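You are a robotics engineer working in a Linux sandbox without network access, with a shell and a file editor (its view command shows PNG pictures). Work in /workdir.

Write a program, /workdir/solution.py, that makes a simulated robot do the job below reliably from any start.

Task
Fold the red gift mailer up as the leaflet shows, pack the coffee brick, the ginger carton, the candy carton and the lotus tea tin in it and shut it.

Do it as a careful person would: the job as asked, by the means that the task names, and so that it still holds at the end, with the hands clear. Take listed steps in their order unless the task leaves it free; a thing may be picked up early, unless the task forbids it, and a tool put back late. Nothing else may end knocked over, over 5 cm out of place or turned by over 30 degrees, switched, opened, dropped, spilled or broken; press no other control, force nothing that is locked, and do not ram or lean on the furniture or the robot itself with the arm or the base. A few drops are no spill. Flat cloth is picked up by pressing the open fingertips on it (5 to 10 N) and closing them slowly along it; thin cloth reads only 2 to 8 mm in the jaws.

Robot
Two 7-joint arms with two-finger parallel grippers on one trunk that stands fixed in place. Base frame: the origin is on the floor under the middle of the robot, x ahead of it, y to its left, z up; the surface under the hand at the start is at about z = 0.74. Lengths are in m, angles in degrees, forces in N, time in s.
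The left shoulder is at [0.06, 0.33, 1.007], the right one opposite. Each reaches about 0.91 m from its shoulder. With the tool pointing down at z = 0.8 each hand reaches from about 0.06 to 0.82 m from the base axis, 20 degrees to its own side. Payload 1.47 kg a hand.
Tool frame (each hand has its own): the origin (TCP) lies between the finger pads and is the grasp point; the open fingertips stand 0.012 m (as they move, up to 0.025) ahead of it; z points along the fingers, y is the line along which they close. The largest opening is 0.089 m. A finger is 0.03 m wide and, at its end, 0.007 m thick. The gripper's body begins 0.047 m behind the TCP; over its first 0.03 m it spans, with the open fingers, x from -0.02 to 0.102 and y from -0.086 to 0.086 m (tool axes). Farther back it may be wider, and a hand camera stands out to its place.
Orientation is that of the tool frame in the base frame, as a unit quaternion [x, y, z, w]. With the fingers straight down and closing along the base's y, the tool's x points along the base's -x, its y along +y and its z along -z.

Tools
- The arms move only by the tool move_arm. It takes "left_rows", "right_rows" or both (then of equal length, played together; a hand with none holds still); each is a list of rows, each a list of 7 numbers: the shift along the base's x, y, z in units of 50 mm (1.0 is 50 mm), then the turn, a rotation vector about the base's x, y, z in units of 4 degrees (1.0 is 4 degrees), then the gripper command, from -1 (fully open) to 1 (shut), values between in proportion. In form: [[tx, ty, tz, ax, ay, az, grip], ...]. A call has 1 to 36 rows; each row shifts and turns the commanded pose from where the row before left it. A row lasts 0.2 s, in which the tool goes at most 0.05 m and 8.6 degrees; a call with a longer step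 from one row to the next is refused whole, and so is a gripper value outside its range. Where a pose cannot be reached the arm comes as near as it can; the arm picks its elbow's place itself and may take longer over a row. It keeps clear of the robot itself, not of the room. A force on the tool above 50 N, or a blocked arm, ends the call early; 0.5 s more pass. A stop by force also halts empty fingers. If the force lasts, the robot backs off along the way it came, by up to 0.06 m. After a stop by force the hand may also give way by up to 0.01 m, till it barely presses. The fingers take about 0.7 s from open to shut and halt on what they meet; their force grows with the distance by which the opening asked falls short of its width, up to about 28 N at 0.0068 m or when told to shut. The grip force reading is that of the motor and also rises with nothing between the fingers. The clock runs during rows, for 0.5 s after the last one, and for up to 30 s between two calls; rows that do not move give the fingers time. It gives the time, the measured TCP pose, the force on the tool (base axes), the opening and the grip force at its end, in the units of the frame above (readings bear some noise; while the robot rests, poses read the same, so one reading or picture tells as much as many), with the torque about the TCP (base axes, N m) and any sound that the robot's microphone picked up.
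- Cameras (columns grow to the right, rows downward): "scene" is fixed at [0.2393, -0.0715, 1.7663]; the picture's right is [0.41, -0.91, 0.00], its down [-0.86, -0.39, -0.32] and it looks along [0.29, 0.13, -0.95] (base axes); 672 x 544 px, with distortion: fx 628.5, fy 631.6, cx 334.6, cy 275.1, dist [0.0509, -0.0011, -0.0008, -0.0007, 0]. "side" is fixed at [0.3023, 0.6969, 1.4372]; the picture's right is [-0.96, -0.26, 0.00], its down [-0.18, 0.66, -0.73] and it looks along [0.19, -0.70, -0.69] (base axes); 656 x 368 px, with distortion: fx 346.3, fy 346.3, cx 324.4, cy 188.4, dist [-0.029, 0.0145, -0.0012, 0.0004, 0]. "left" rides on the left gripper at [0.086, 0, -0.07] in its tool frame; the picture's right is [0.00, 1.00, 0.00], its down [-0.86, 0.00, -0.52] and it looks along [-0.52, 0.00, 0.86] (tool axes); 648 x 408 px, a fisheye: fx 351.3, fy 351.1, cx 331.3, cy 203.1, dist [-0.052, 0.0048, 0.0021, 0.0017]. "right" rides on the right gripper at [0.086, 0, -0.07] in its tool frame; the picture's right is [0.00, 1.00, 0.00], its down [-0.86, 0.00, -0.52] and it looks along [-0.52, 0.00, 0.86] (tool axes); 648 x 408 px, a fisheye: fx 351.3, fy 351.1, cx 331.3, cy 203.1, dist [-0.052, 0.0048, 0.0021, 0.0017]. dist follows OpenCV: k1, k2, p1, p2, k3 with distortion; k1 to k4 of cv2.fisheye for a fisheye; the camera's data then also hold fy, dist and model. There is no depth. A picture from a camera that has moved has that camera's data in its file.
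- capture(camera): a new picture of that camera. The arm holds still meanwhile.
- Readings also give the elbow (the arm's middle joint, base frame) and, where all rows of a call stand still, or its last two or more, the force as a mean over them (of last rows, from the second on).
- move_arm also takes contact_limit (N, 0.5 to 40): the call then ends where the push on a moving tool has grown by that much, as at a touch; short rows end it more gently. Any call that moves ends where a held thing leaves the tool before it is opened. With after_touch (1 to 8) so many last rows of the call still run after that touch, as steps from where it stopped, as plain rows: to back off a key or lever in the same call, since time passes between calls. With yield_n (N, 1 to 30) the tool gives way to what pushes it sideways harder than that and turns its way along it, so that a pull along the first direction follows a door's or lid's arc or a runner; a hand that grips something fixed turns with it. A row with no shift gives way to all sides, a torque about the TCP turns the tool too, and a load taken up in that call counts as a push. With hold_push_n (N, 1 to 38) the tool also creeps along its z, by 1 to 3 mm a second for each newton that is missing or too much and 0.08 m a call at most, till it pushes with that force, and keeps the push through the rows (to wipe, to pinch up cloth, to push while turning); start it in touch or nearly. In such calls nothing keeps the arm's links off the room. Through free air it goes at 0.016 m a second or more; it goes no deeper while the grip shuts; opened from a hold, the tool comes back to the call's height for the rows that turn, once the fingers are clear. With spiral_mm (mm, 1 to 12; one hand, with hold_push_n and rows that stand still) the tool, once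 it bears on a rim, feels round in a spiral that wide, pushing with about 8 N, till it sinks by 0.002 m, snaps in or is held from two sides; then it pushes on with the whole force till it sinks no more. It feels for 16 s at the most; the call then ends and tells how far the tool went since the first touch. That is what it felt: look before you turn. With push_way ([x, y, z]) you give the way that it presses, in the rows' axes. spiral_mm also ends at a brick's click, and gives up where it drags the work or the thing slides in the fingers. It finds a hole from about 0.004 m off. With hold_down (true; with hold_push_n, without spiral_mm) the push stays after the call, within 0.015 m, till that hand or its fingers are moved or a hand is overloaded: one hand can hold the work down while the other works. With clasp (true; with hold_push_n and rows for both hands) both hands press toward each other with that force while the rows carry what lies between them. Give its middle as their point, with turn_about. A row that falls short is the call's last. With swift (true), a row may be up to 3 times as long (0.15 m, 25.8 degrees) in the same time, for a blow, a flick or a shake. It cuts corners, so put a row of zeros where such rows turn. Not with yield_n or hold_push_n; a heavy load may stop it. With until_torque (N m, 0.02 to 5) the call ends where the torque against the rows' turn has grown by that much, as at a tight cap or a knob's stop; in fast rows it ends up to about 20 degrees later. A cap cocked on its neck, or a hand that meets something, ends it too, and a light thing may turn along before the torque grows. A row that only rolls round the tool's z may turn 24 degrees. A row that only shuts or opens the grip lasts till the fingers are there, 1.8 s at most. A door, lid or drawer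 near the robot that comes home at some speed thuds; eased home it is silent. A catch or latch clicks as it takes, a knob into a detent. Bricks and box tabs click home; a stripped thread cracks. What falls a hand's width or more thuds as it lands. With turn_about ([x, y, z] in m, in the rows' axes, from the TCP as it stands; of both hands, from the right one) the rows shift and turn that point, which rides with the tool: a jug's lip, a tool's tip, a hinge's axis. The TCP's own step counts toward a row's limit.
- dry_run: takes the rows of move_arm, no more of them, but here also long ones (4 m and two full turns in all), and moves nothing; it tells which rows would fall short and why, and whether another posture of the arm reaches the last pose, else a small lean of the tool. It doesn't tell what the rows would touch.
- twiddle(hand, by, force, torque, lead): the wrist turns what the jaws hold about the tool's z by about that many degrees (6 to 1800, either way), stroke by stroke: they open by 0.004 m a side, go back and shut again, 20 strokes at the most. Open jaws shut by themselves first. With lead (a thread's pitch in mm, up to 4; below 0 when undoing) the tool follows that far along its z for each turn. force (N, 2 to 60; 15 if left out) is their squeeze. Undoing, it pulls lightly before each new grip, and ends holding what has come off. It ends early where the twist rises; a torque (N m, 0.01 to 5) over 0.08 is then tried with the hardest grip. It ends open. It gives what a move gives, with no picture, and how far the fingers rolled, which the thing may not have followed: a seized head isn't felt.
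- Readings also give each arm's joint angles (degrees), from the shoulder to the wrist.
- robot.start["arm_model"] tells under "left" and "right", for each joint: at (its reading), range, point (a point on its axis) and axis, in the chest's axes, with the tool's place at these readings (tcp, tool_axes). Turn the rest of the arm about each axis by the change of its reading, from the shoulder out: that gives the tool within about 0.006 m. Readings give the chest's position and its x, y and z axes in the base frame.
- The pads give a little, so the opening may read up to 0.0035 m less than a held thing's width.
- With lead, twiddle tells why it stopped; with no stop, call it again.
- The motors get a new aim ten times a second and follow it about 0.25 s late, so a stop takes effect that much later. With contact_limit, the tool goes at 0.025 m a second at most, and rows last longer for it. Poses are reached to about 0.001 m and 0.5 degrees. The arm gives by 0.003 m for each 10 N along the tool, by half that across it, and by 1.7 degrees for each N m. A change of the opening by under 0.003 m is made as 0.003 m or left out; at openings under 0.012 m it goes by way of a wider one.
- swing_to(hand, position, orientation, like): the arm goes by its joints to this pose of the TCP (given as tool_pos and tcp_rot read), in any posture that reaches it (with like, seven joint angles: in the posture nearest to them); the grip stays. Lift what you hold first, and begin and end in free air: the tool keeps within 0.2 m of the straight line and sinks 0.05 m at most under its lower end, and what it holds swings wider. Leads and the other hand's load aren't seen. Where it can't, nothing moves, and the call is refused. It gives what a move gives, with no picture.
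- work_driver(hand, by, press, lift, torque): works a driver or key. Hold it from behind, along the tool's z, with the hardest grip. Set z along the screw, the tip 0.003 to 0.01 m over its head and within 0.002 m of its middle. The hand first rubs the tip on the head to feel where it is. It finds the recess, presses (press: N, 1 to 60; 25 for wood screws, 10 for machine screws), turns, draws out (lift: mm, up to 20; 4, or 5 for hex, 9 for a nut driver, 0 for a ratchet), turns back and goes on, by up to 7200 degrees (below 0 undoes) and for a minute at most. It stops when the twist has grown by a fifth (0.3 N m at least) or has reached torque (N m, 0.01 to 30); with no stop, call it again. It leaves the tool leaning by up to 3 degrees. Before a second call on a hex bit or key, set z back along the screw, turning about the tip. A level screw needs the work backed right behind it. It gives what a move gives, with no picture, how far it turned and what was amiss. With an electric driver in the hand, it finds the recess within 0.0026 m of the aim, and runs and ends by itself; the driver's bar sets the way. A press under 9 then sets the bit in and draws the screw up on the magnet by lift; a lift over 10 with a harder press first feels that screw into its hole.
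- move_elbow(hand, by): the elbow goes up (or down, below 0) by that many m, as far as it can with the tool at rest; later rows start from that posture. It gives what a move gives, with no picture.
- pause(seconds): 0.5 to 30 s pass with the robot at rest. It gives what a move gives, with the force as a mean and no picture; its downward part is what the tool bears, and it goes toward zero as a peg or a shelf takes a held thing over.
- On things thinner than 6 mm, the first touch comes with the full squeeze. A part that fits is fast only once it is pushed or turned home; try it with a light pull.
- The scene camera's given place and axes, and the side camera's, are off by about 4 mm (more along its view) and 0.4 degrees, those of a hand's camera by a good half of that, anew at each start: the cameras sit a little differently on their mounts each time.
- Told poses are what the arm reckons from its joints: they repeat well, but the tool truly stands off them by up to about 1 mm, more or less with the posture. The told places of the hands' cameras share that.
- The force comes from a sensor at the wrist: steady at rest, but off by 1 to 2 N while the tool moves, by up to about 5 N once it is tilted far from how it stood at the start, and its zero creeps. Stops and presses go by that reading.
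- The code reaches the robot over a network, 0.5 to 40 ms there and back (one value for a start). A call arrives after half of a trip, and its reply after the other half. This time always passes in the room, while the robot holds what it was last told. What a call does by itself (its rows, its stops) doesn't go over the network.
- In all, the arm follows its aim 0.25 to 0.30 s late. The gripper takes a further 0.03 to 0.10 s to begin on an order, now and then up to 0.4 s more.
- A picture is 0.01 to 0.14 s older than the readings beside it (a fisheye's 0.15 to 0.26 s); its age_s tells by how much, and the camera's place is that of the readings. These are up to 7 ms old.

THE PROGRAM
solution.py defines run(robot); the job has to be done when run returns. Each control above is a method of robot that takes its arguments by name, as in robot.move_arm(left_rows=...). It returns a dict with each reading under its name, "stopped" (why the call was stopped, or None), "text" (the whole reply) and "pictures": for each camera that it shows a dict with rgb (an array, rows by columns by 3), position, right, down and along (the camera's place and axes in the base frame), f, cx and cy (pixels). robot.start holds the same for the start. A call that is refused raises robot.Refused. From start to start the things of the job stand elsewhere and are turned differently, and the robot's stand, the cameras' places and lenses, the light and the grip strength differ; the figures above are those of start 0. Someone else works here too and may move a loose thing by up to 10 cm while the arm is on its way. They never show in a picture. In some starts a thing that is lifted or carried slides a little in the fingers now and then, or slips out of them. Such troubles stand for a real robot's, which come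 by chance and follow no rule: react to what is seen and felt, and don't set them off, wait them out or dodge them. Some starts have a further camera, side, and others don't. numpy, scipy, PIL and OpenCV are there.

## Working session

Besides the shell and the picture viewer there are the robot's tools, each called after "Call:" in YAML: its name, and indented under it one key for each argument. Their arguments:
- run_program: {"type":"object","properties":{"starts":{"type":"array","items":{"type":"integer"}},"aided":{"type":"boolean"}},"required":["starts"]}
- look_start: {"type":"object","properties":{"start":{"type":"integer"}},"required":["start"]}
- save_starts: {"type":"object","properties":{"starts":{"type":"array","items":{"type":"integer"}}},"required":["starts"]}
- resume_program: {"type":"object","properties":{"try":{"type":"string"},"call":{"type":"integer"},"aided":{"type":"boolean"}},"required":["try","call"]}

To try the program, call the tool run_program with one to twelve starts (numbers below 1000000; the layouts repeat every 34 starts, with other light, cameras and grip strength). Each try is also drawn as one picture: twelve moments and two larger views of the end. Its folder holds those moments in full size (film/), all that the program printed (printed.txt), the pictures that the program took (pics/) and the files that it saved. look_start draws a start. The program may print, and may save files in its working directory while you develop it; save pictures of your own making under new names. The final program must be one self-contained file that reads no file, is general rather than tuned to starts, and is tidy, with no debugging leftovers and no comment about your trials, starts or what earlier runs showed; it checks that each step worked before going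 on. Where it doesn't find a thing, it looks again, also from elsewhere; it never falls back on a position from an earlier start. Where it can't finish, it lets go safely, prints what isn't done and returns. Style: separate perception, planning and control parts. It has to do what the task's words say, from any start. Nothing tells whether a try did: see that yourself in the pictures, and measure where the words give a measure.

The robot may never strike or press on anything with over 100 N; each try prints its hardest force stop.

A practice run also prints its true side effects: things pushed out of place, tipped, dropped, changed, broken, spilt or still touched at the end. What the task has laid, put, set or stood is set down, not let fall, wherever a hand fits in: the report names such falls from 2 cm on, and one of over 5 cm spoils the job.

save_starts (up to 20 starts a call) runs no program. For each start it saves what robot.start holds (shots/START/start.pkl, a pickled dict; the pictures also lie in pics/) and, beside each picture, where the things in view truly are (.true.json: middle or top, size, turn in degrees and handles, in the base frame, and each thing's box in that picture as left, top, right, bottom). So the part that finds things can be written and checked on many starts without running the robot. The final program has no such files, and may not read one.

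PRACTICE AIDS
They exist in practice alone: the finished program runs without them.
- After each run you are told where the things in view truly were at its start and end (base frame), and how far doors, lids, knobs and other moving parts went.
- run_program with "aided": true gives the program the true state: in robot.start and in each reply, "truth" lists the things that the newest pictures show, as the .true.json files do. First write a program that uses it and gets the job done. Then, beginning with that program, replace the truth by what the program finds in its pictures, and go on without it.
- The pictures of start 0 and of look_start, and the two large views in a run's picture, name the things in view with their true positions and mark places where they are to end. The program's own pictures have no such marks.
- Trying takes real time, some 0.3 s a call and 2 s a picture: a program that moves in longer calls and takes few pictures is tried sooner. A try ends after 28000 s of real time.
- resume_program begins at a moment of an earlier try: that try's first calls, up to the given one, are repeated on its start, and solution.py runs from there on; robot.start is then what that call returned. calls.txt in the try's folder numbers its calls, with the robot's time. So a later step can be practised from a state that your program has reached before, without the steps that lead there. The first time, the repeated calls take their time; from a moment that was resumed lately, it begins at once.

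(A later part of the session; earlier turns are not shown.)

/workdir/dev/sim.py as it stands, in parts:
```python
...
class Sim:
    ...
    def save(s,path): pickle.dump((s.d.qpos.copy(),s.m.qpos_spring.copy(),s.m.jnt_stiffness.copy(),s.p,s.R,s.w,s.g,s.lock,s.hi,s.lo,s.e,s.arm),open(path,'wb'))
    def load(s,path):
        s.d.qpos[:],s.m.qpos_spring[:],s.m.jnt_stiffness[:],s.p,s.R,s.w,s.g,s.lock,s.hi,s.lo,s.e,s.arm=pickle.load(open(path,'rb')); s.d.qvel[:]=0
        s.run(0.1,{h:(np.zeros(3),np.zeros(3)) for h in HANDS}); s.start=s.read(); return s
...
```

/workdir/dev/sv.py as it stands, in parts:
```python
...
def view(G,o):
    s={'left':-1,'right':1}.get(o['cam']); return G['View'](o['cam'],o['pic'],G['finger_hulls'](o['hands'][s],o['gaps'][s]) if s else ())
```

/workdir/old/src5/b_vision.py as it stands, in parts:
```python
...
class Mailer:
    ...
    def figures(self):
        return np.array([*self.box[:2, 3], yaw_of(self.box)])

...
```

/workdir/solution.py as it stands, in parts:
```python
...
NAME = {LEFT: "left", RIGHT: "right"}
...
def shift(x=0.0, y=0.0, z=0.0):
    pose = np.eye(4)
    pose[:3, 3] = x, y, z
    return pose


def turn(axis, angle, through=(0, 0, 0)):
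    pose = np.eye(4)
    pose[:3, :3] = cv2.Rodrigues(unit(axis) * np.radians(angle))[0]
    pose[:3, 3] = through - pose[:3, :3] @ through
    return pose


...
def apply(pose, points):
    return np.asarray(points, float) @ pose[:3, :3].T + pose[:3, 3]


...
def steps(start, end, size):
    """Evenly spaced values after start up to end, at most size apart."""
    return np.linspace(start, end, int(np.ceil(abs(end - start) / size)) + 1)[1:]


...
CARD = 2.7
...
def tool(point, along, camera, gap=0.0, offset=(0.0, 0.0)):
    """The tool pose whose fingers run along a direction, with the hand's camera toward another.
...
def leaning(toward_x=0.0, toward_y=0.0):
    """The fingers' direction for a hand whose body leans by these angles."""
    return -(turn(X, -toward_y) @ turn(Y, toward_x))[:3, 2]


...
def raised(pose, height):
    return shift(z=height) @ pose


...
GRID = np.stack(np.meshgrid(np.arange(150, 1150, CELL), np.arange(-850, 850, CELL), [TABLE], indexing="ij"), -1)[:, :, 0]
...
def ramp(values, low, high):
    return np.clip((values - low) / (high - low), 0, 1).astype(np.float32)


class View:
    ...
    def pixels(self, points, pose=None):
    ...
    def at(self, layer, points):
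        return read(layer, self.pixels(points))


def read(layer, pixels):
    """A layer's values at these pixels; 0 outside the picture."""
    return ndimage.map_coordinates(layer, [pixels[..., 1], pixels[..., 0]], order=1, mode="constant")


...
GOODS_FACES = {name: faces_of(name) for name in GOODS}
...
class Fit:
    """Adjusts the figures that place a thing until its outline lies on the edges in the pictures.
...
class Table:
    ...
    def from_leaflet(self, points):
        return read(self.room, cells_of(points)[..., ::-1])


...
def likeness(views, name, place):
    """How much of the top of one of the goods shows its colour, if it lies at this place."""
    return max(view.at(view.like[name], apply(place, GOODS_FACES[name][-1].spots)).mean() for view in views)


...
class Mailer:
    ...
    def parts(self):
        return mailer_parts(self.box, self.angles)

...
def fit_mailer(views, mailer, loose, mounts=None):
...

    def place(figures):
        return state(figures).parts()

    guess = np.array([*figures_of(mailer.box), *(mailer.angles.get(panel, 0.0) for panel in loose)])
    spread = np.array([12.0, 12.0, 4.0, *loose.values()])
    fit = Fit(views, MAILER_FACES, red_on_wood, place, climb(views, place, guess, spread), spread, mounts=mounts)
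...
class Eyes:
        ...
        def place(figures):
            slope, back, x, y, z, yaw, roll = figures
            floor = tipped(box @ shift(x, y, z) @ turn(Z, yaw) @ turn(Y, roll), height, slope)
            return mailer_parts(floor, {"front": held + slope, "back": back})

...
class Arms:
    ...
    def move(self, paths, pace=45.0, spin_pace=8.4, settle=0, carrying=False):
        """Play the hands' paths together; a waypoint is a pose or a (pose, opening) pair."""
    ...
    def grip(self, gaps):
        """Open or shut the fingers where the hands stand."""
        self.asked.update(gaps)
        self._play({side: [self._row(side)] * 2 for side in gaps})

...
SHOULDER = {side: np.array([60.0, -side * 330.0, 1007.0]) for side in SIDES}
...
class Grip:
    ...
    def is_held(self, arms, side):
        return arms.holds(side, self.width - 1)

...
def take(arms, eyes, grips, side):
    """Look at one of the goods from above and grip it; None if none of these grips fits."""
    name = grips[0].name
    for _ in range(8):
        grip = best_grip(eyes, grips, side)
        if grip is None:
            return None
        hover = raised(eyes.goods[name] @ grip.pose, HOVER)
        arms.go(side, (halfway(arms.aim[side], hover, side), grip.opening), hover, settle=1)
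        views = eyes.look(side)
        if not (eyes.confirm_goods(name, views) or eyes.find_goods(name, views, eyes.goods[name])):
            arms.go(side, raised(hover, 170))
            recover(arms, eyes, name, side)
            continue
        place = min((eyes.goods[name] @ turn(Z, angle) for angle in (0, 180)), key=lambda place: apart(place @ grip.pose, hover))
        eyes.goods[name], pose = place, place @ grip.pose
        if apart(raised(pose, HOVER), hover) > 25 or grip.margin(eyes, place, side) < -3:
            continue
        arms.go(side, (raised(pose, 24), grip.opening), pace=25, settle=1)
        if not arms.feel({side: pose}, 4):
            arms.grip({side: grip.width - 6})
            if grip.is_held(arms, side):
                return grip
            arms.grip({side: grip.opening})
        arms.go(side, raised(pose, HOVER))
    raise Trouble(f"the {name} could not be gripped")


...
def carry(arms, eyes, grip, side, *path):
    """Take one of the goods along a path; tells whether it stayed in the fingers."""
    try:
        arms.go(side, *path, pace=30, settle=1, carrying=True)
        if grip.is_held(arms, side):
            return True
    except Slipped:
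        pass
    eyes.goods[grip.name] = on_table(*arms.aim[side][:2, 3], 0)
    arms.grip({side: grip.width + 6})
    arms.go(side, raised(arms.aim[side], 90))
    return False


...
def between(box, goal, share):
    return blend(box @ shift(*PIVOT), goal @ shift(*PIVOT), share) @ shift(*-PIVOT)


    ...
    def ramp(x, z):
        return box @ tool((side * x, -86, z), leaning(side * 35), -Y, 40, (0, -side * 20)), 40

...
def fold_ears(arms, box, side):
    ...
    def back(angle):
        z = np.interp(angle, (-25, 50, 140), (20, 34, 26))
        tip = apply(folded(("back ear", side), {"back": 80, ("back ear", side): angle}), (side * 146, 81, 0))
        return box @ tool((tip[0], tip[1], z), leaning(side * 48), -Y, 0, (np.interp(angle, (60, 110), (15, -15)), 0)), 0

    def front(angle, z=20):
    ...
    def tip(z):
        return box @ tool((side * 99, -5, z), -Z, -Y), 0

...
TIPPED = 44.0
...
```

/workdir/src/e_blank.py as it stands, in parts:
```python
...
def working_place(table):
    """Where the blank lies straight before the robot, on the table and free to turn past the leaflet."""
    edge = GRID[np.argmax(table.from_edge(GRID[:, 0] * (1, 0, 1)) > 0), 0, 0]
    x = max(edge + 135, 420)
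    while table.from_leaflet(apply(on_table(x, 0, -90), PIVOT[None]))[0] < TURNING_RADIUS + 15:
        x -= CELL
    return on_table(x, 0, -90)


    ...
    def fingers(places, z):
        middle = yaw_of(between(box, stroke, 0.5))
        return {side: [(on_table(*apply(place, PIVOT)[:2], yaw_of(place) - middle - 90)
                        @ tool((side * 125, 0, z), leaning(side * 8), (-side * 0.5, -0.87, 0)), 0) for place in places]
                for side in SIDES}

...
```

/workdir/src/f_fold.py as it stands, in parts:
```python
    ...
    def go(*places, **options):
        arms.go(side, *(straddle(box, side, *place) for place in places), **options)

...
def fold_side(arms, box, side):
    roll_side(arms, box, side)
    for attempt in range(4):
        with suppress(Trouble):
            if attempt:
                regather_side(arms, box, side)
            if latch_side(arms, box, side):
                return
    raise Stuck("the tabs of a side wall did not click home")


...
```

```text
truly, at the end (base frame, m): red gift mailer middle [0.538, 0.001, 0.741], turned -90.0 degrees; coffee brick middle [0.511, 0.037, 0.756], turned 90.0 degrees; ginger carton middle [0.567, -0.037, 0.755], turned 89.0 degrees; candy carton middle [0.518, -0.046, 0.754], turned -91.0 degrees; lotus tea tin middle [0.568, 0.049, 0.756], turned -149.0 degrees; red gift mailer right wall top middle [0.537, -0.099, 0.8], turned to 91.7 degrees (shut 90.0, open 0.0); red gift mailer left wall top middle [0.538, 0.101, 0.8], turned to 91.6 degrees (shut 90.0, open 0.0); red gift mailer right front ear middle [0.503, -0.099, 0.77], turned to 89.5 degrees (shut 90.0, open 0.0); red gift mailer left front ear middle [0.504, 0.101, 0.77], turned to 89.5 degrees (shut 90.0, open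 0.0); red gift mailer left outer wall middle [0.538, 0.105, 0.771], turned to 89.5 degrees (shut 90.0, open 0.0); red gift mailer right outer wall middle [0.537, -0.102, 0.771], turned to 89.5 degrees (shut 90.0, open 0.0); red gift mailer right lid wing middle [0.537, -0.091, 0.776], turned to 88.9 degrees (shut 90.0, open 0.0); red gift mailer left lid wing middle [0.538, 0.094, 0.776], turned to 88.9 degrees (shut 90.0, open 0.0); red gift mailer right inner wall middle [0.537, -0.095, 0.771], turned to 87.6 degrees (shut 90.0, open 0.0); red gift mailer left inner wall middle [0.538, 0.098, 0.771], turned to 87.7 degrees (shut 90.0, open 0.0); red gift mailer left back ear middle [0.571, 0.101, 0.769], turned to 89.5 degrees (shut 90.0, open 0.0)
truly, parts that move: red gift mailer right inner wall turns from 90 (shut) to 0 (open) degrees: 0 at the start, 0 to 110.7 on the way, 87.6 at the end; red gift mailer right front ear turns from 90 (shut) to 0 (open) degrees: -0 at the start, -27.3 to 155.9 on the way, 89.5 at the end; red gift mailer right wall top turns from 90 (shut) to 0 (open) degrees: 0 at the start, 0 to 98.3 on the way, 91.7 at the end; red gift mailer right outer wall turns from 90 (shut) to 0 (open) degrees: -0 at the start, -0 to 90.5 on the way, 89.5 at the end; red gift mailer right back ear turns from 90 (shut) to 0 (open) degrees: 0 at the start, -5.1 to 152.3 on the way, 89.5 at the end; red gift mailer lid turns from 90 (shut) to 0 (open) degrees: -0 at the start, -27.8 to 91 on the way, 91 at the end; red gift mailer front wall turns from 90 (shut) to 0 (open) degrees: 0 at the start, 0 to 139 on the way, 89.1 at the end; red gift mailer tuck flap turns from 90 (shut) to 0 (open) degrees: -0 at the start, -0 to 116.6 on the way, 88.6 at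 the end
The mailer is folded, packed and shut.

start 106: the program ran to its end; ended at 596 s after 396 calls; force stops 0; side effects: none; picture: runs/071_start106/film.png
truly, at the start (base frame, m): red gift mailer middle [0.454, -0.089, 0.741], turned -107.0 degrees; coffee brick middle [0.481, 0.263, 0.753], turned 35.0 degrees; red gift mailer inside top [0.458, -0.09, 0.743], turned -107.0 degrees; ginger carton middle [0.583, 0.235, 0.752], turned -7.0 degrees; candy carton middle [0.562, -0.453, 0.751], turned 136.0 degrees; lotus tea tin middle [0.733, -0.303, 0.753], turned -163.0 degrees; red gift mailer left inner wall middle [0.511, 0.101, 0.741], turned to 0.0 degrees (shut 90.0, open 0.0); red gift mailer left front ear middle [0.405, 0.058, 0.741], turned to -0.0 degrees (shut 90.0, open 0.0); red gift mailer left wall top middle [0.501, 0.07, 0.741], turned to 0.0 degrees (shut 90.0, open 0.0); red gift mailer left outer wall middle [0.492, 0.039, 0.741], turned to -0.0 degrees (shut 90.0, open 0.0); red gift mailer right wall top middle [0.407, -0.248, 0.741], turned to 0.0 degrees (shut 90.0, open 0.0); red gift mailer right outer wall middle [0.416, -0.216, 0.741], turned to -0.0 degrees (shut 90.0, open 0.0); red gift mailer right inner wall middle [0.398, -0.279, 0.741], turned to 0.0 degrees (shut 90.0, open 0.0); red gift mailer right back ear middle [0.503, -0.236, 0.741], turned to 0.0 degrees (shut 90.0, open 0.0); red gift mailer left back ear middle [0.575, 0.008, 0.741], turned to 0.0 degrees (shut 90.0, open 0.0); red gift mailer right front ear middle [0.333, -0.185, 0.741], turned to -0.0 degrees (shut 90.0, open 0.0)
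truly, at the end (base frame, m): red gift mailer middle [0.537, -0.002, 0.741], turned -90.0 degrees; coffee brick middle [0.509, 0.032, 0.756], turned 89.0 degrees; red gift mailer inside top [0.541, -0.002, 0.743], turned -90.0 degrees; ginger carton middle [0.565, -0.042, 0.755], turned 90.0 degrees; candy carton middle [0.517, -0.049, 0.754], turned 89.0 degrees; lotus tea tin middle [0.567, 0.047, 0.756], turned -103.0 degrees; red gift mailer right wall top middle [0.537, -0.102, 0.8], turned to 91.7 degrees (shut 90.0, open 0.0); red gift mailer left wall top middle [0.538, 0.098, 0.8], turned to 92.8 degrees (shut 90.0, open 0.0); red gift mailer right front ear middle [0.503, -0.102, 0.77], turned to 89.5 degrees (shut 90.0, open 0.0); red gift mailer left front ear middle [0.504, 0.099, 0.77], turned to 89.5 degrees (shut 90.0, open 0.0); red gift mailer right outer wall middle [0.536, -0.105, 0.771], turned to 89.5 degrees (shut 90.0, open 0.0); red gift mailer right lid wing middle [0.537, -0.094, 0.776], turned to 88.9 degrees (shut 90.0, open 0.0); red gift mailer left outer wall middle [0.538, 0.102, 0.771], turned to 89.5 degrees (shut 90.0, open 0.0); red gift mailer right inner wall middle [0.537, -0.098, 0.771], turned to 87.6 degrees (shut 90.0, open 0.0); red gift mailer left lid wing middle [0.538, 0.091, 0.776], turned to 88.9 degrees (shut 90.0, open 0.0); red gift mailer left inner wall middle [0.538, 0.095, 0.771], turned to 86.5 degrees (shut 90.0, open 0.0)
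truly, parts that move: red gift mailer left inner wall turns from 90 (shut) to 0 (open) degrees: 0 at the start, 0 to 110.1 on the way, 86.5 at the end; red gift mailer left front ear turns from 90 (shut) to 0 (open) degrees: -0 at the start, -6.7 to 157.7 on the way, 89.5 at the end; red gift mailer left wall top turns from 90 (shut) to 0 (open) degrees: 0 at the start, 0 to 98.1 on the way, 92.8 at the end; red gift mailer left outer wall turns from 90 (shut) to 0 (open) degrees: -0 at the start, -0 to 90.5 on the way, 89.5 at the end; red gift mailer right wall top turns from 90 (shut) to 0 (open) degrees: 0 at the start, 0 to 98.1 on the way, 91.7 at the end; red gift mailer right outer wall turns from 90 (shut) to 0 (open) degrees: -0 at the start, -0 to 90.5 on the way, 89.5 at the end; red gift mailer right inner wall turns from 90 (shut) to 0 (open) degrees: 0 at the start, 0 to 109.9 on the way, 87.6 at the end; red gift mailer right back ear turns from 90 (shut) to 0 (open) degrees: 0 at the start, -5.5 to 151.8 on the way, 89.5 at the end
The mailer is folded, packed and shut.

start 107: the program ran to its end; ended at 579 s after 376 calls; force stops 0; side effects: none; picture: runs/071_start107/film.png
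truly, at the start (base frame, m): red gift mailer middle [0.494, -0.094, 0.741], turned -95.0 degrees; coffee brick middle [0.668, 0.174, 0.753], turned 39.0 degrees; red gift mailer inside top [0.498, -0.095, 0.743], turned -95.0 degrees; ginger carton middle [0.429, 0.201, 0.752], turned 90.0 degrees; candy carton middle [0.589, -0.404, 0.751], turned 71.0 degrees; lotus tea tin middle [0.679, -0.356, 0.753], turned -95.0 degrees; red gift mailer left wall top middle [0.508, 0.071, 0.741], turned to 0.0 degrees (shut 90.0, open 0.0); red gift mailer left inner wall middle [0.511, 0.103, 0.741], turned to 0.0 degrees (shut 90.0, open 0.0); red gift mailer left front ear middle [0.417, 0.04, 0.741], turned to -0.0 degrees (shut 90.0, open 0.0); red gift mailer left outer wall middle [0.505, 0.038, 0.741], turned to -0.0 degrees (shut 90.0, open 0.0); red gift mailer left back ear middle [0.593, 0.024, 0.741], turned to 0.0 degrees (shut 90.0, open 0.0); red gift mailer front wall middle [0.405, -0.087, 0.741], turned to 0.0 degrees (shut 90.0, open 0.0); red gift mailer right front ear middle [0.395, -0.213, 0.741], turned to -0.0 degrees (shut 90.0, open 0.0); red gift mailer back wall middle [0.584, -0.102, 0.741], turned to -0.0 degrees (shut 90.0, open 0.0); red gift mailer right wall top middle [0.48, -0.26, 0.741], turned to 0.0 degrees (shut 90.0, open 0.0); red gift mailer right inner wall middle [0.477, -0.292, 0.741], turned to 0.0 degrees (shut 90.0, open 0.0)
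truly, at the end (base frame, m): red gift mailer middle [0.536, 0.0, 0.741], turned -90.0 degrees; coffee brick middle [0.51, 0.036, 0.756], turned 90.0 degrees; red gift mailer inside top [0.54, 0.0, 0.743], turned -90.0 degrees; candy carton middle [0.517, -0.049, 0.754], turned 89.0 degrees; lotus tea tin middle [0.568, 0.047, 0.756], turned -36.0 degrees; red gift mailer right wall top middle [0.535, -0.101, 0.8], turned to 92.3 degrees (shut 90.0, open 0.0); red gift mailer left wall top middle [0.537, 0.1, 0.8], turned to 92.8 degrees (shut 90.0, open 0.0); red gift mailer right front ear middle [0.501, -0.1, 0.77], turned to 89.5 degrees (shut 90.0, open 0.0); red gift mailer left front ear middle [0.503, 0.1, 0.77], turned to 89.5 degrees (shut 90.0, open 0.0); red gift mailer right outer wall middle [0.535, -0.104, 0.771], turned to 89.5 degrees (shut 90.0, open 0.0); red gift mailer left outer wall middle [0.537, 0.103, 0.771], turned to 89.5 degrees (shut 90.0, open 0.0); red gift mailer right lid wing middle [0.536, -0.093, 0.776], turned to 88.9 degrees (shut 90.0, open 0.0); red gift mailer left lid wing middle [0.537, 0.092, 0.776], turned to 88.9 degrees (shut 90.0, open 0.0); red gift mailer right inner wall middle [0.536, -0.097, 0.771], turned to 87.0 degrees (shut 90.0, open 0.0); red gift mailer left inner wall middle [0.537, 0.096, 0.771], turned to 86.5 degrees (shut 90.0, open 0.0); red gift mailer right back ear middle [0.569, -0.101, 0.769], turned to 89.5 degrees (shut 90.0, open 0.0)
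truly, parts that move: red gift mailer left wall top turns from 90 (shut) to 0 (open) degrees: 0 at the start, 0 to 98.3 on the way, 92.8 at the end; red gift mailer left inner wall turns from 90 (shut) to 0 (open) degrees: 0 at the start, 0 to 110.5 on the way, 86.5 at the end; red gift mailer left front ear turns from 90 (shut) to 0 (open) degrees: -0 at the start, -6.7 to 158.2 on the way, 89.5 at the end; red gift mailer left outer wall turns from 90 (shut) to 0 (open) degrees: -0 at the start, -0 to 90.5 on the way, 89.5 at the end; red gift mailer left back ear turns from 90 (shut) to 0 (open) degrees: 0 at the start, -1 to 152.2 on the way, 89.5 at the end; red gift mailer front wall turns from 90 (shut) to 0 (open) degrees: 0 at the start, 0 to 139.4 on the way, 89.2 at the end; red gift mailer right front ear turns from 90 (shut) to 0 (open) degrees: -0 at the start, -28.1 to 157.4 on the way, 89.5 at the end; red gift mailer back wall turns from 90 (shut) to 0 (open) degrees: -0 at the start, -0.7 to 105 on the way, 91.2 at the end
The mailer is folded, packed and shut.

start 108: the program ran to its end; ended at 607 s after 409 calls; force stops 0; side effects: none; picture: runs/071_start108/film.png
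truly, at the start (base frame, m): red gift mailer middle [0.584, 0.02, 0.741], turned 122.0 degrees; coffee brick middle [0.533, 0.373, 0.753], turned -77.0 degrees; red gift mailer inside top [0.58, 0.018, 0.743], turned 122.0 degrees; ginger carton middle [0.716, 0.316, 0.752], turned -34.0 degrees; candy carton middle [0.568, -0.348, 0.751], turned -76.0 degrees; lotus tea tin middle [0.661, -0.423, 0.753], turned 138.0 degrees; red gift mailer right inner wall middle [0.479, 0.188, 0.741], turned to 0.0 degrees (shut 90.0, open 0.0); red gift mailer right wall top middle [0.496, 0.161, 0.741], turned to 0.0 degrees (shut 90.0, open 0.0); red gift mailer right back ear middle [0.441, 0.081, 0.741], turned to 0.0 degrees (shut 90.0, open 0.0); red gift mailer right outer wall middle [0.514, 0.133, 0.741], turned to -0.0 degrees (shut 90.0, open 0.0); red gift mailer right lid wing middle [0.371, 0.022, 0.741], turned to 0.0 degrees (shut 90.0, open 0.0); red gift mailer right front ear middle [0.592, 0.174, 0.741], turned to -0.0 degrees (shut 90.0, open 0.0); red gift mailer left lid wing middle [0.491, -0.171, 0.741], turned to 0.0 degrees (shut 90.0, open 0.0); red gift mailer back wall middle [0.507, -0.028, 0.741], turned to -0.0 degrees (shut 90.0, open 0.0); red gift mailer tuck flap middle [0.36, -0.119, 0.741], turned to -0.0 degrees (shut 90.0, open 0.0); red gift mailer lid middle [0.432, -0.074, 0.741], turned to -0.0 degrees (shut 90.0, open 0.0)
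truly, at the end (base frame, m): red gift mailer middle [0.536, -0.003, 0.741], turned -91.0 degrees; coffee brick middle [0.508, 0.032, 0.756], turned -91.0 degrees; red gift mailer inside top [0.54, -0.003, 0.743], turned -91.0 degrees; ginger carton middle [0.565, -0.043, 0.755], turned -90.0 degrees; candy carton middle [0.515, -0.051, 0.754], turned -91.0 degrees; lotus tea tin middle [0.565, 0.044, 0.756], turned -162.0 degrees; red gift mailer right wall top middle [0.535, -0.103, 0.8], turned to 91.5 degrees (shut 90.0, open 0.0); red gift mailer left wall top middle [0.537, 0.097, 0.8], turned to 91.7 degrees (shut 90.0, open 0.0); red gift mailer right front ear middle [0.501, -0.103, 0.77], turned to 89.5 degrees (shut 90.0, open 0.0); red gift mailer left front ear middle [0.503, 0.098, 0.77], turned to 89.5 degrees (shut 90.0, open 0.0); red gift mailer right outer wall middle [0.535, -0.106, 0.771], turned to 89.5 degrees (shut 90.0, open 0.0); red gift mailer left outer wall middle [0.537, 0.101, 0.771], turned to 89.5 degrees (shut 90.0, open 0.0); red gift mailer right lid wing middle [0.535, -0.095, 0.776], turned to 88.9 degrees (shut 90.0, open 0.0); red gift mailer left lid wing middle [0.537, 0.09, 0.776], turned to 88.9 degrees (shut 90.0, open 0.0); red gift mailer right inner wall middle [0.535, -0.099, 0.771], turned to 87.8 degrees (shut 90.0, open 0.0); red gift mailer left inner wall middle [0.537, 0.094, 0.771], turned to 87.6 degrees (shut 90.0, open 0.0)
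truly, parts that move: red gift mailer right inner wall turns from 90 (shut) to 0 (open) degrees: 0 at the start, 0 to 109.9 on the way, 87.8 at the end; red gift mailer right wall top turns from 90 (shut) to 0 (open) degrees: 0 at the start, 0 to 98.1 on the way, 91.5 at the end; red gift mailer right back ear turns from 90 (shut) to 0 (open) degrees: 0 at the start, -3.1 to 151 on the way, 89.5 at the end; red gift mailer right outer wall turns from 90 (shut) to 0 (open) degrees: -0 at the start, -0 to 90.5 on the way, 89.5 at the end; red gift mailer right lid wing turns from 90 (shut) to 0 (open) degrees: 0 at the start, 0 to 92.2 on the way, 88.9 at the end; red gift mailer right front ear turns from 90 (shut) to 0 (open) degrees: -0 at the start, -29 to 157 on the way, 89.5 at the end; red gift mailer left lid wing turns from 90 (shut) to 0 (open) degrees: 0 at the start, -0.4 to 91.9 on the way, 88.9 at the end; red gift mailer back wall turns from 90 (shut) to 0 (open) degrees: -0 at the start, -0.6 to 105.3 on the way, 91.3 at the end
The mailer is folded, packed and shut.

start 109: the program ran to its end; ended at 608 s after 394 calls; force stops 0; side effects: none; picture: runs/071_start109/film.png
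truly, at the start (base frame, m): red gift mailer middle [0.567, -0.007, 0.741], turned -70.0 degrees; coffee brick middle [0.785, 0.269, 0.753], turned 36.0 degrees; red gift mailer inside top [0.571, -0.006, 0.743], turned -70.0 degrees; ginger carton middle [0.66, 0.332, 0.752], turned -46.0 degrees; candy carton middle [0.513, -0.334, 0.751], turned -48.0 degrees; lotus tea tin middle [0.808, -0.222, 0.753], turned 106.0 degrees; red gift mailer left inner wall middle [0.498, 0.178, 0.741], turned to 0.0 degrees (shut 90.0, open 0.0); red gift mailer left wall top middle [0.509, 0.148, 0.741], turned to 0.0 degrees (shut 90.0, open 0.0); red gift mailer left front ear middle [0.44, 0.08, 0.741], turned to -0.0 degrees (shut 90.0, open 0.0); red gift mailer left outer wall middle [0.521, 0.117, 0.741], turned to -0.0 degrees (shut 90.0, open 0.0); red gift mailer right front ear middle [0.528, -0.157, 0.741], turned to -0.0 degrees (shut 90.0, open 0.0); red gift mailer front wall middle [0.483, -0.039, 0.741], turned to 0.0 degrees (shut 90.0, open 0.0); red gift mailer left back ear middle [0.606, 0.142, 0.741], turned to 0.0 degrees (shut 90.0, open 0.0); red gift mailer right outer wall middle [0.614, -0.132, 0.741], turned to -0.0 degrees (shut 90.0, open 0.0); red gift mailer right wall top middle [0.625, -0.163, 0.741], turned to 0.0 degrees (shut 90.0, open 0.0); red gift mailer right inner wall middle [0.636, -0.193, 0.741], turned to 0.0 degrees (shut 90.0, open 0.0)
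truly, at the end (base frame, m): red gift mailer middle [0.537, 0.0, 0.741], turned -91.0 degrees; coffee brick middle [0.507, 0.034, 0.756], turned 89.0 degrees; red gift mailer inside top [0.541, 0.0, 0.743], turned -91.0 degrees; ginger carton middle [0.565, -0.039, 0.755], turned -91.0 degrees; candy carton middle [0.516, -0.05, 0.754], turned -91.0 degrees; lotus tea tin middle [0.567, 0.047, 0.756], turned -165.0 degrees; red gift mailer left wall top middle [0.538, 0.1, 0.8], turned to 91.4 degrees (shut 90.0, open 0.0); red gift mailer right wall top middle [0.536, -0.1, 0.801], turned to 89.4 degrees (shut 90.0, open 0.0); red gift mailer left front ear middle [0.504, 0.101, 0.77], turned to 89.5 degrees (shut 90.0, open 0.0); red gift mailer right front ear middle [0.502, -0.099, 0.77], turned to 89.5 degrees (shut 90.0, open 0.0); red gift mailer left outer wall middle [0.538, 0.104, 0.771], turned to 89.5 degrees (shut 90.0, open 0.0); red gift mailer right outer wall middle [0.536, -0.103, 0.771], turned to 89.5 degrees (shut 90.0, open 0.0); red gift mailer left lid wing middle [0.538, 0.093, 0.776], turned to 88.9 degrees (shut 90.0, open 0.0); red gift mailer right lid wing middle [0.536, -0.092, 0.776], turned to 88.9 degrees (shut 90.0, open 0.0); red gift mailer left inner wall middle [0.538, 0.097, 0.771], turned to 87.9 degrees (shut 90.0, open 0.0); red gift mailer right inner wall middle [0.536, -0.096, 0.772], turned to 89.9 degrees (shut 90.0, open 0.0)
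truly, parts that move: red gift mailer left inner wall turns from 90 (shut) to 0 (open) degrees: 0 at the start, 0 to 110.1 on the way, 87.9 at the end; red gift mailer left wall top turns from 90 (shut) to 0 (open) degrees: 0 at the start, 0 to 98.1 on the way, 91.4 at the end; red gift mailer left front ear turns from 90 (shut) to 0 (open) degrees: -0 at the start, -6.7 to 157.2 on the way, 89.5 at the end; red gift mailer left outer wall turns from 90 (shut) to 0 (open) degrees: -0 at the start, -0 to 90.5 on the way, 89.5 at the end; red gift mailer right front ear turns from 90 (shut) to 0 (open) degrees: -0 at the start, -31 to 157.8 on the way, 89.5 at the end; red gift mailer front wall turns from 90 (shut) to 0 (open) degrees: 0 at the start, 0 to 139.2 on the way, 89.2 at the end; red gift mailer left back ear turns from 90 (shut) to 0 (open) degrees: 0 at the start, -1.3 to 153.4 on the way, 89.5 at the end; red gift mailer right outer wall turns from 90 (shut) to 0 (open) degrees: -0 at the start, -0 to 90.5 on the way, 89.5 at the end
The mailer is folded, packed and shut.
```

View /workdir/runs/071_start107/film.png

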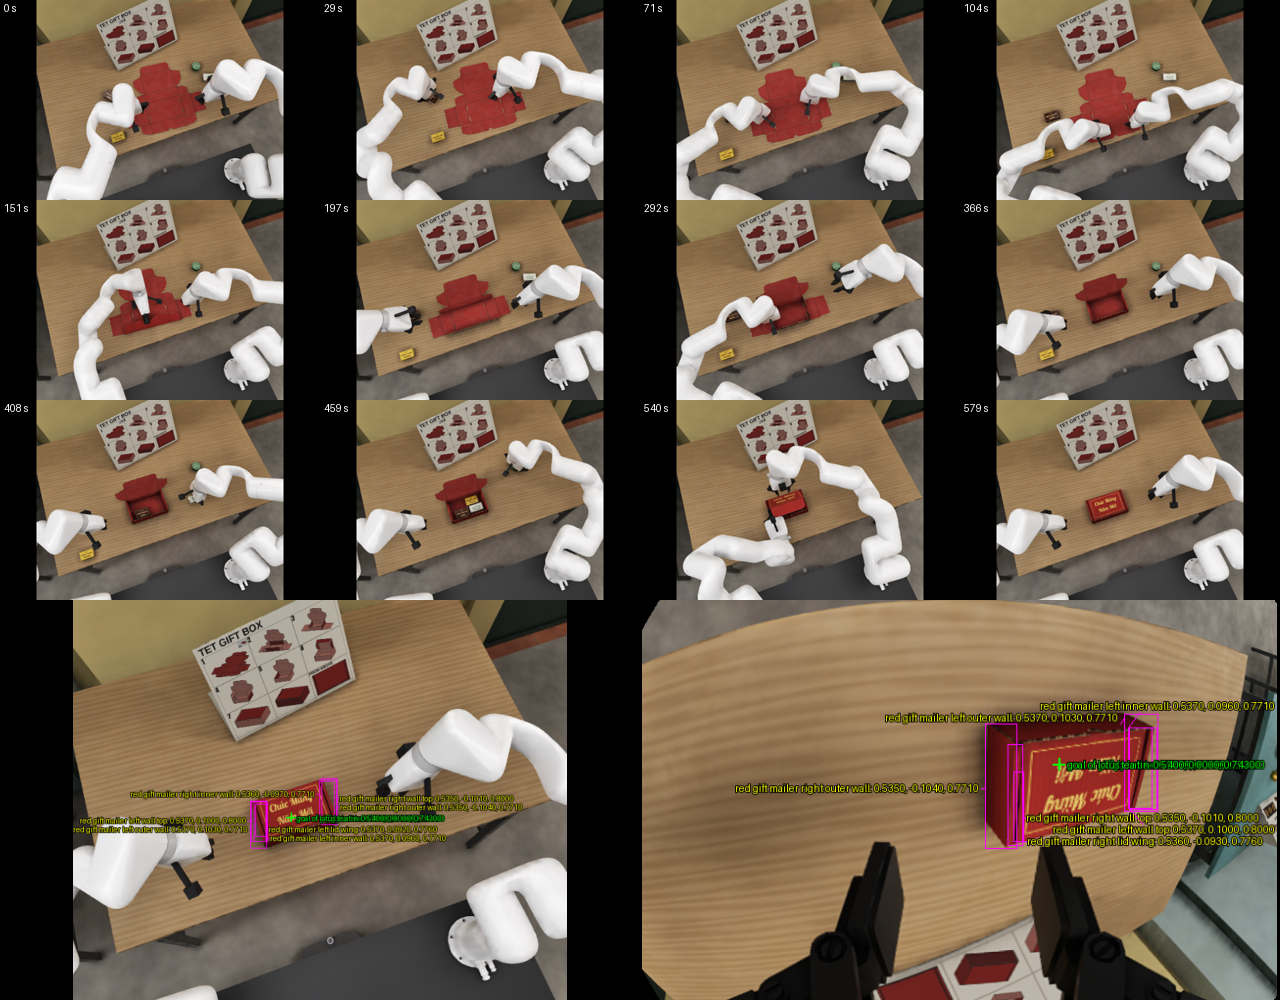

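```bash
cd /workdir && cp solution.py old/final_v1.py && ls runs/071_start107 runs/071_start107/film && ls runs/071_start107/pics | tail -22 | tr '\n' ' '; for s in 100 101 102 103 104 105 106 107 108 109; do echo -n "$s: "; cat runs/071_start$s/printed.txt | tr '\n' '|'; echo; done; head -c 600 runs/071_start107/calls.txt
```

```text
runs/071_start107:
calls.txt
film
film.png
pics
printed.txt
solution.py

runs/071_start107/film:
00_0s.png
01_29s.png
02_71s.png
03_104s.png
04_151s.png
05_197s.png
06_292s.png
07_366s.png
08_408s.png
09_459s.png
10_540s.png
11_579s.png
343_right.json 343_right.png 349_right.json 349_right.png 350_left.json 350_left.png 351_scene.json 351_scene.png 358_right.json 358_right.png 363_left.json 363_left.png 364_right.json 364_right.png 365_scene.json 365_scene.png 415_left.json 415_left.png 416_right.json 416_right.png 417_scene.json 417_scene.png 100: The mailer is folded, packed and shut.|
101: The mailer is folded, packed and shut.|
102: The mailer is folded, packed and shut.|
103: The mailer is folded, packed and shut.|
104: The mailer is folded, packed and shut.|
105: The mailer is folded, packed and shut.|
106: The mailer is folded, packed and shut.|
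107: The mailer is folded, packed and shut.|
108: The mailer is folded, packed and shut.|
109: The mailer is folded, packed and shut.|
1 2.0 s swing_to
2 5.2 s swing_to
3 7.3 s swing_to
4 10.4 s swing_to
5 13.2 s move_arm
6 14.0 s move_arm
7 15.1 s swing_to
8 16.2 s swing_to
9 16.2 s capture
10 16.3 s capture
11 16.3 s capture
12 19.4 s move_arm
13 19.4 s capture
14 19.5 s capture
15 23.1 s move_arm
16 23.1 s capture
17 23.2 s capture
18 27.4 s move_arm
19 27.4 s capture
20 28.8 s move_arm
21 30.6 s move_arm
22 32.3 s move_arm
23 34.7 s move_arm
24 36.1 s move_arm
25 37.5 s move_arm
26 38.5 s move_arm
27 39.4 s move_arm
28 40.4 s move_arm
29 42.4 s move_arm
30 42.4 s capture
31 43.8 s move_arm
32 45.6 s move_arm
33 47.5 s mov
```

```bash
cd /workdir && cat > dev/ends.py <<'EOF'
import sys,glob,json,os,numpy as np
from PIL import Image,ImageDraw
def crop(f,pt,half,size=190):
    j=json.load(open(f[:-4]+'.json')); j=j.get('camera',j) if isinstance(j.get('camera'),dict) else j
    d=np.array(pt)-j['position']; x,y,z=(d@np.array(j[k]) for k in('right','down','along')); F=j.get('f',j.get('fx'))
    r=np.hypot(x,y); s=np.arctan2(r,z)/r if j.get('model')=='fisheye' else 1/z
    u,v=j['cx']+F*x*s,j['cy']+F*y*s
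    return Image.open(f).convert('RGB').crop((u-half,v-half*.8,u+half,v+half*.8)).resize((size,int(size*.8)),Image.LANCZOS)
D=sorted(glob.glob(f'runs/{sys.argv[1]}_start*'),key=lambda d:int(d.split('start')[1]))
W,H=190,152; im=Image.new('RGB',(W*6,H*((len(D)+1)//2)))
for i,d in enumerate(D):
    sc=sorted(glob.glob(d+'/pics/*_scene.png')); le=sorted(glob.glob(d+'/pics/*_left.png')); ri=sorted(glob.glob(d+'/pics/*_right.png'))
    for k,(f,h) in enumerate(((ri[-2],95),(le[-1],130),(ri[-1],130))):
        c=crop(f,(0.536,0,0.775),h); c=c.rotate(180) if k else c
        im.paste(c,(W*(3*(i%2)+k),H*(i//2)))
    ImageDraw.Draw(im).text((W*3*(i%2)+3,H*(i//2)+3),d.split('start')[1],fill='white')
im.save('view/ends.png')
EOF
python dev/ends.py 071
```

```text
(no output)
```

View /workdir/view/ends.png

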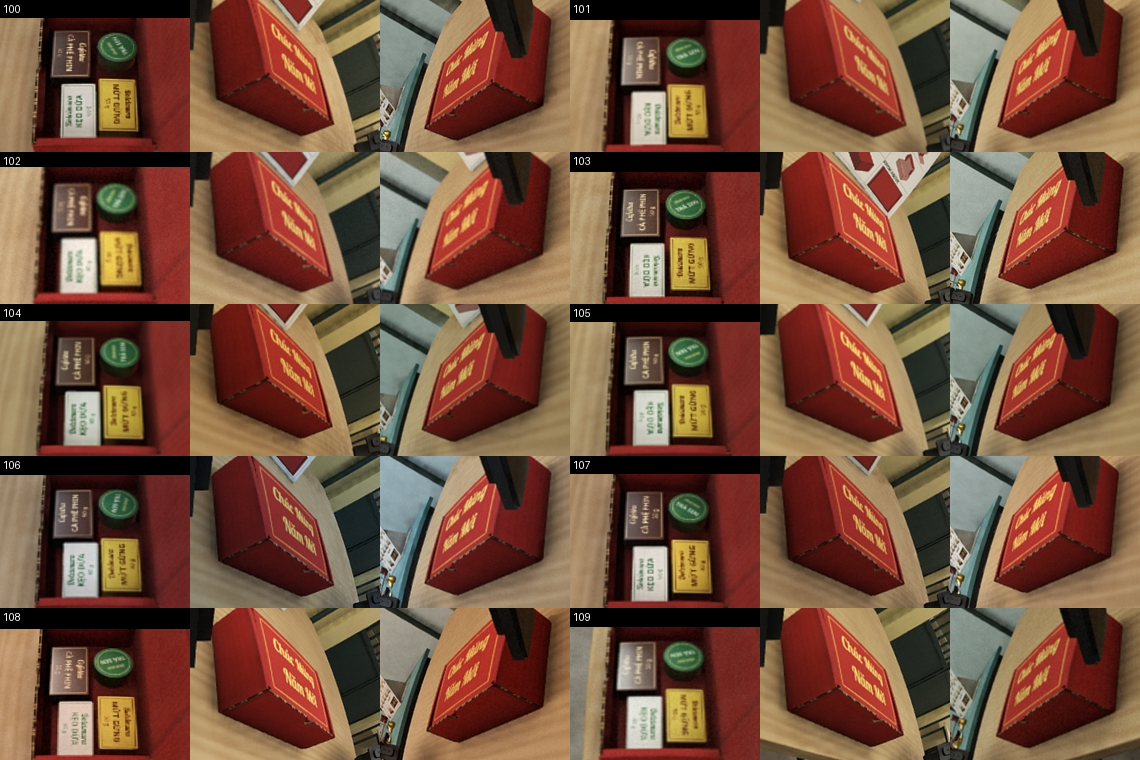

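```bash
cd /workdir && python - <<'EOF'
def sub(p,a,b):
    s=open(p).read(); assert s.count(a)==1,(p,a,s.count(a)); open(p,'w').write(s.replace(a,b))
sub('src/d_goods.py','''    try:
        arms.go(side, *path, pace=30, settle=1, carrying=True)
        if grip.is_held(arms, side):
            return True
    except Slipped:
        pass
''','''    with suppress(Slipped):
        arms.go(side, *path, pace=30, settle=1, carrying=True)
        if grip.is_held(arms, side):
            return True
    print(f"The {grip.name} slipped out of the fingers.")
''')
sub('src/d_goods.py','''            arms.go(side, raised(hover, 170))
''','''            print(f"The {name} is not where it was.")
            arms.go(side, raised(hover, 170))
''')
sub('src/f_fold.py','''            if attempt:
                regather_side''','''            if attempt:
                print(f"The {NAME[side]} side wall has not clicked home yet.")
                regather_side''')
sub('src/e_blank.py','while table.from_leaflet(','while x > edge and table.from_leaflet(')
EOF
python dev/final.py && awk 'length>124 {print FILENAME":"FNR": "length}' solution.py | wc -l && awk 'length>124 {print FNR": "$0}' solution.py
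```

```text
undefined set() unused {'run'}
lines 1941 longest 142
15
255:             "candy carton": ramp(blue, 0.1, 0.18) * ramp(warm, -0.05, -0.12) * ramp(warm, -0.38, -0.28) * ramp(light, -0.3, 0.1),
312:         self.border = np.concatenate([np.linspace(a, b, 6, endpoint=False) for a, b in zip(corners, np.roll(corners, -1, 0))])
350:         cv2.fillPoly(covered, [np.round(8 * view.pixels(apply(parts[face.part], face.border))).astype(np.int32)], 1, shift=3)
357:     normals *= np.sign(np.sum(normals * (beyond - pixels), 1, keepdims=True)) / (np.linalg.norm(normals, axis=1, keepdims=True) + 1e-9)
419:             self.matches.append((view, index[seen], local[seen], (pixels + offsets[:, None] * normals)[seen], normals[seen]))
466:     points = np.stack([places[:, :1] + c * spots[:, 0] - s * spots[:, 1], places[:, 1:2] + s * spots[:, 0] + c * spots[:, 1],
574:     fit = Fit(views, GOODS_FACES[name], goods_on_wood, lambda figures: {name: pose @ shift(*figures[:3]) @ turn(Y, figures[3]) @ held},
730:         return min(view.at(view.red, spots).mean() for view in views) < 0.2 and likeness(views, name, self.goods[name]) > 0.15
1016:         place = min((eyes.goods[name] @ turn(Z, angle) for angle in (0, 180)), key=lambda place: apart(place @ grip.pose, hover))
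1087:     good &= (np.linalg.norm((GRID - SHOULDER[side])[..., :2], axis=2) < 660) & (GRID[..., 0] > 300) & (side * GRID[..., 1] < 0)
1091:     effort = np.linalg.norm(spots - eyes.goods[name][:3, 3], axis=1) + 0.5 * np.linalg.norm(spots - (480, -side * 300, TABLE), axis=1)
1286:     arms.move(fingers([between(box, stroke, share) for share in steps(0, 1.1, 0.1)], CARD - 1.5), pace=14, spin_pace=5, settle=1)
1398:     arms.move({other: [on_front(box, other, a) for a in (72, 80, 88)], side: [flatten(160, 0, 90), flatten(145, -15, 50), flatten(145, -15)]})
1478:         return box @ tool((tip[0], tip[1], z), leaning(side * 12), -Y, 0, (np.interp(angle, (60, 110), (-15, 15)), side * 7)), 0
1862:     arms.move({side: [on_lid(box, angle) for angle in steps(TIPPED + 3, 57, 3)], other: [moved(guide(54, 40), other * 90, -20, 20)]})
```

```bash
cd /workdir && cp solution.py /tmp/before.py && python - <<'EOF'
import glob
def sub(a,b):
    hits=[p for p in glob.glob('src/*.py') if a in open(p).read()]; assert len(hits)==1,a
    s=open(hits[0]).read(); assert s.count(a)==1,a; open(hits[0],'w').write(s.replace(a,b))
def brk(a,at,indent):
    i=a.index(at); sub(a,a[:i].rstrip()+'\n'+' '*indent+a[i:])
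brk('ramp(warm, -0.38, -0.28) * ramp(light, -0.3, 0.1),','* ramp(light',12)
brk('np.linspace(a, b, 6, endpoint=False) for a, b in zip','for a, b',38)
sub('''        cv2.fillPoly(covered, [np.round(8 * view.pixels(apply(parts[face.part], face.border))).astype(np.int32)], 1, shift=3)
''','''        polygon = np.round(8 * view.pixels(apply(parts[face.part], face.border))).astype(np.int32)
        cv2.fillPoly(covered, [polygon], 1, shift=3)
''')
sub('''    normals *= np.sign(np.sum(normals * (beyond - pixels), 1, keepdims=True)) / (np.linalg.norm(normals, axis=1, keepdims=True) + 1e-9)
''','''    normals *= np.sign(np.sum(normals * (beyond - pixels), 1, keepdims=True))
    normals /= np.linalg.norm(normals, axis=1, keepdims=True) + 1e-9
''')
sub('''            self.matches.append((view, index[seen], local[seen], (pixels + offsets[:, None] * normals)[seen], normals[seen]))
''','''            edges = pixels + offsets[:, None] * normals
            self.matches.append((view, index[seen], local[seen], edges[seen], normals[seen]))
''')
brk('s * spots[:, 1], places[:, 1:2] + s','places[:, 1:2]',23)
sub('''    fit = Fit(views, GOODS_FACES[name], goods_on_wood, lambda figures: {name: pose @ shift(*figures[:3]) @ turn(Y, figures[3]) @ held},
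              np.zeros(4), [5, 1.5, 1.5, 4], (24, 12, 6, 3))
''','''    def place(figures):
        return {name: pose @ shift(*figures[:3]) @ turn(Y, figures[3]) @ held}

    fit = Fit(views, GOODS_FACES[name], goods_on_wood, place, np.zeros(4), [5, 1.5, 1.5, 4], (24, 12, 6, 3))
''')
sub('''        return min(view.at(view.red, spots).mean() for view in views) < 0.2 and likeness(views, name, self.goods[name]) > 0.15
''','''        hidden = min(view.at(view.red, spots).mean() for view in views) < 0.2
        return hidden and likeness(views, name, self.goods[name]) > 0.15
''')
brk('for angle in (0, 180)), key=lambda place','key=lambda',20)
sub('''axis=2) < 660) & (GRID[..., 0] > 300) & (side * GRID[..., 1] < 0)
''','''axis=2) < 660
    good &= (GRID[..., 0] > 300) & (side * GRID[..., 1] < 0)
''')
sub('good &= (np.linalg.norm((GRID - SHOULDER','good &= np.linalg.norm((GRID - SHOULDER')
sub('''axis=1) + 0.5 * np.linalg.norm(spots - (480''','''axis=1)
    effort += 0.5 * np.linalg.norm(spots - (480''')
sub('''    arms.move(fingers([between(box, stroke, share) for share in steps(0, 1.1, 0.1)], CARD - 1.5), pace=14, spin_pace=5, settle=1)
''','''    way = [between(box, stroke, share) for share in steps(0, 1.1, 0.1)]
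    arms.move(fingers(way, CARD - 1.5), pace=14, spin_pace=5, settle=1)
''')
brk('for a in (72, 80, 88)], side: [flatten','side: [flatten',15)
sub('''        return box @ tool((tip[0], tip[1], z), leaning(side * 12), -Y, 0, (np.interp(angle, (60, 110), (-15, 15)), side * 7)), 0
''','''        corner = np.interp(angle, (60, 110), (-15, 15)), side * 7
        return box @ tool((tip[0], tip[1], z), leaning(side * 12), -Y, 0, corner), 0
''')
sub('''        return box @ tool((tip[0], tip[1], z), leaning(side * 48), -Y, 0, (np.interp(angle, (60, 110), (15, -15)), 0)), 0
''','''        corner = np.interp(angle, (60, 110), (15, -15)), 0
        return box @ tool((tip[0], tip[1], z), leaning(side * 48), -Y, 0, corner), 0
''')
brk('steps(TIPPED + 3, 57, 3)], other: [moved','other: [moved',15)
EOF
python dev/final.py && python -m py_compile solution.py && diff /tmp/before.py solution.py | grep '^>' | cut -c1-140; grep -n '#' solution.py | grep -v '=====' | cut -c1-150
```

```text
undefined set() unused {'run'}
lines 1958 longest 124
>             "candy carton": ramp(blue, 0.1, 0.18) * ramp(warm, -0.05, -0.12) * ramp(warm, -0.38, -0.28)
>             * ramp(light, -0.3, 0.1),
>         self.border = np.concatenate([np.linspace(a, b, 6, endpoint=False)
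>                                       for a, b in zip(corners, np.roll(corners, -1, 0))])
>         polygon = np.round(8 * view.pixels(apply(parts[face.part], face.border))).astype(np.int32)
>         cv2.fillPoly(covered, [polygon], 1, shift=3)
>     normals *= np.sign(np.sum(normals * (beyond - pixels), 1, keepdims=True))
>     normals /= np.linalg.norm(normals, axis=1, keepdims=True) + 1e-9
>             edges = pixels + offsets[:, None] * normals
>             self.matches.append((view, index[seen], local[seen], edges[seen], normals[seen]))
>     points = np.stack([places[:, :1] + c * spots[:, 0] - s * spots[:, 1],
>                        places[:, 1:2] + s * spots[:, 0] + c * spots[:, 1],
>     def place(figures):
>         return {name: pose @ shift(*figures[:3]) @ turn(Y, figures[3]) @ held}
> 
>     fit = Fit(views, GOODS_FACES[name], goods_on_wood, place, np.zeros(4), [5, 1.5, 1.5, 4], (24, 12, 6, 3))
>         hidden = min(view.at(view.red, spots).mean() for view in views) < 0.2
>         return hidden and likeness(views, name, self.goods[name]) > 0.15
>         place = min((eyes.goods[name] @ turn(Z, angle) for angle in (0, 180)),
>                     key=lambda place: apart(place @ grip.pose, hover))
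>     good &= np.linalg.norm((GRID - SHOULDER[side])[..., :2], axis=2) < 660
>     good &= (GRID[..., 0] > 300) & (side * GRID[..., 1] < 0)
>     effort = np.linalg.norm(spots - eyes.goods[name][:3, 3], axis=1)
>     effort += 0.5 * np.linalg.norm(spots - (480, -side * 300, TABLE), axis=1)
>     way = [between(box, stroke, share) for share in steps(0, 1.1, 0.1)]
>     arms.move(fingers(way, CARD - 1.5), pace=14, spin_pace=5, settle=1)
>     arms.move({other: [on_front(box, other, a) for a in (72, 80, 88)],
>                side: [flatten(160, 0, 90), flatten(145, -15, 50), flatten(145, -15)]})
>         corner = np.interp(angle, (60, 110), (15, -15)), 0
>         return box @ tool((tip[0], tip[1], z), leaning(side * 48), -Y, 0, corner), 0
>         corner = np.interp(angle, (60, 110), (-15, 15)), side * 7
>         return box @ tool((tip[0], tip[1], z), leaning(side * 12), -Y, 0, corner), 0
>     arms.move({side: [on_lid(box, angle) for angle in steps(TIPPED + 3, 57, 3)],
>                other: [moved(guide(54, 40), other * 90, -20, 20)]})
14:# Geometry
112:# The mailer's frame lies on the table under the middle of its floor, with y toward the lid.
217:# Perception
748:# Control
751:# Joint angles from which an arm stays clear of its limits; the camera's bearing is added to the last one.
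924:# Planning: moving the goods
1195:# Planning: making room and laying the blank straight
1318:# Planning: folding the tray
1704:# Planning: packing
1707:# Where the goods go on the mailer's floor, in an order that leaves the fingers room.
1792:# Planning: shutting the lid
1919:# The job
```

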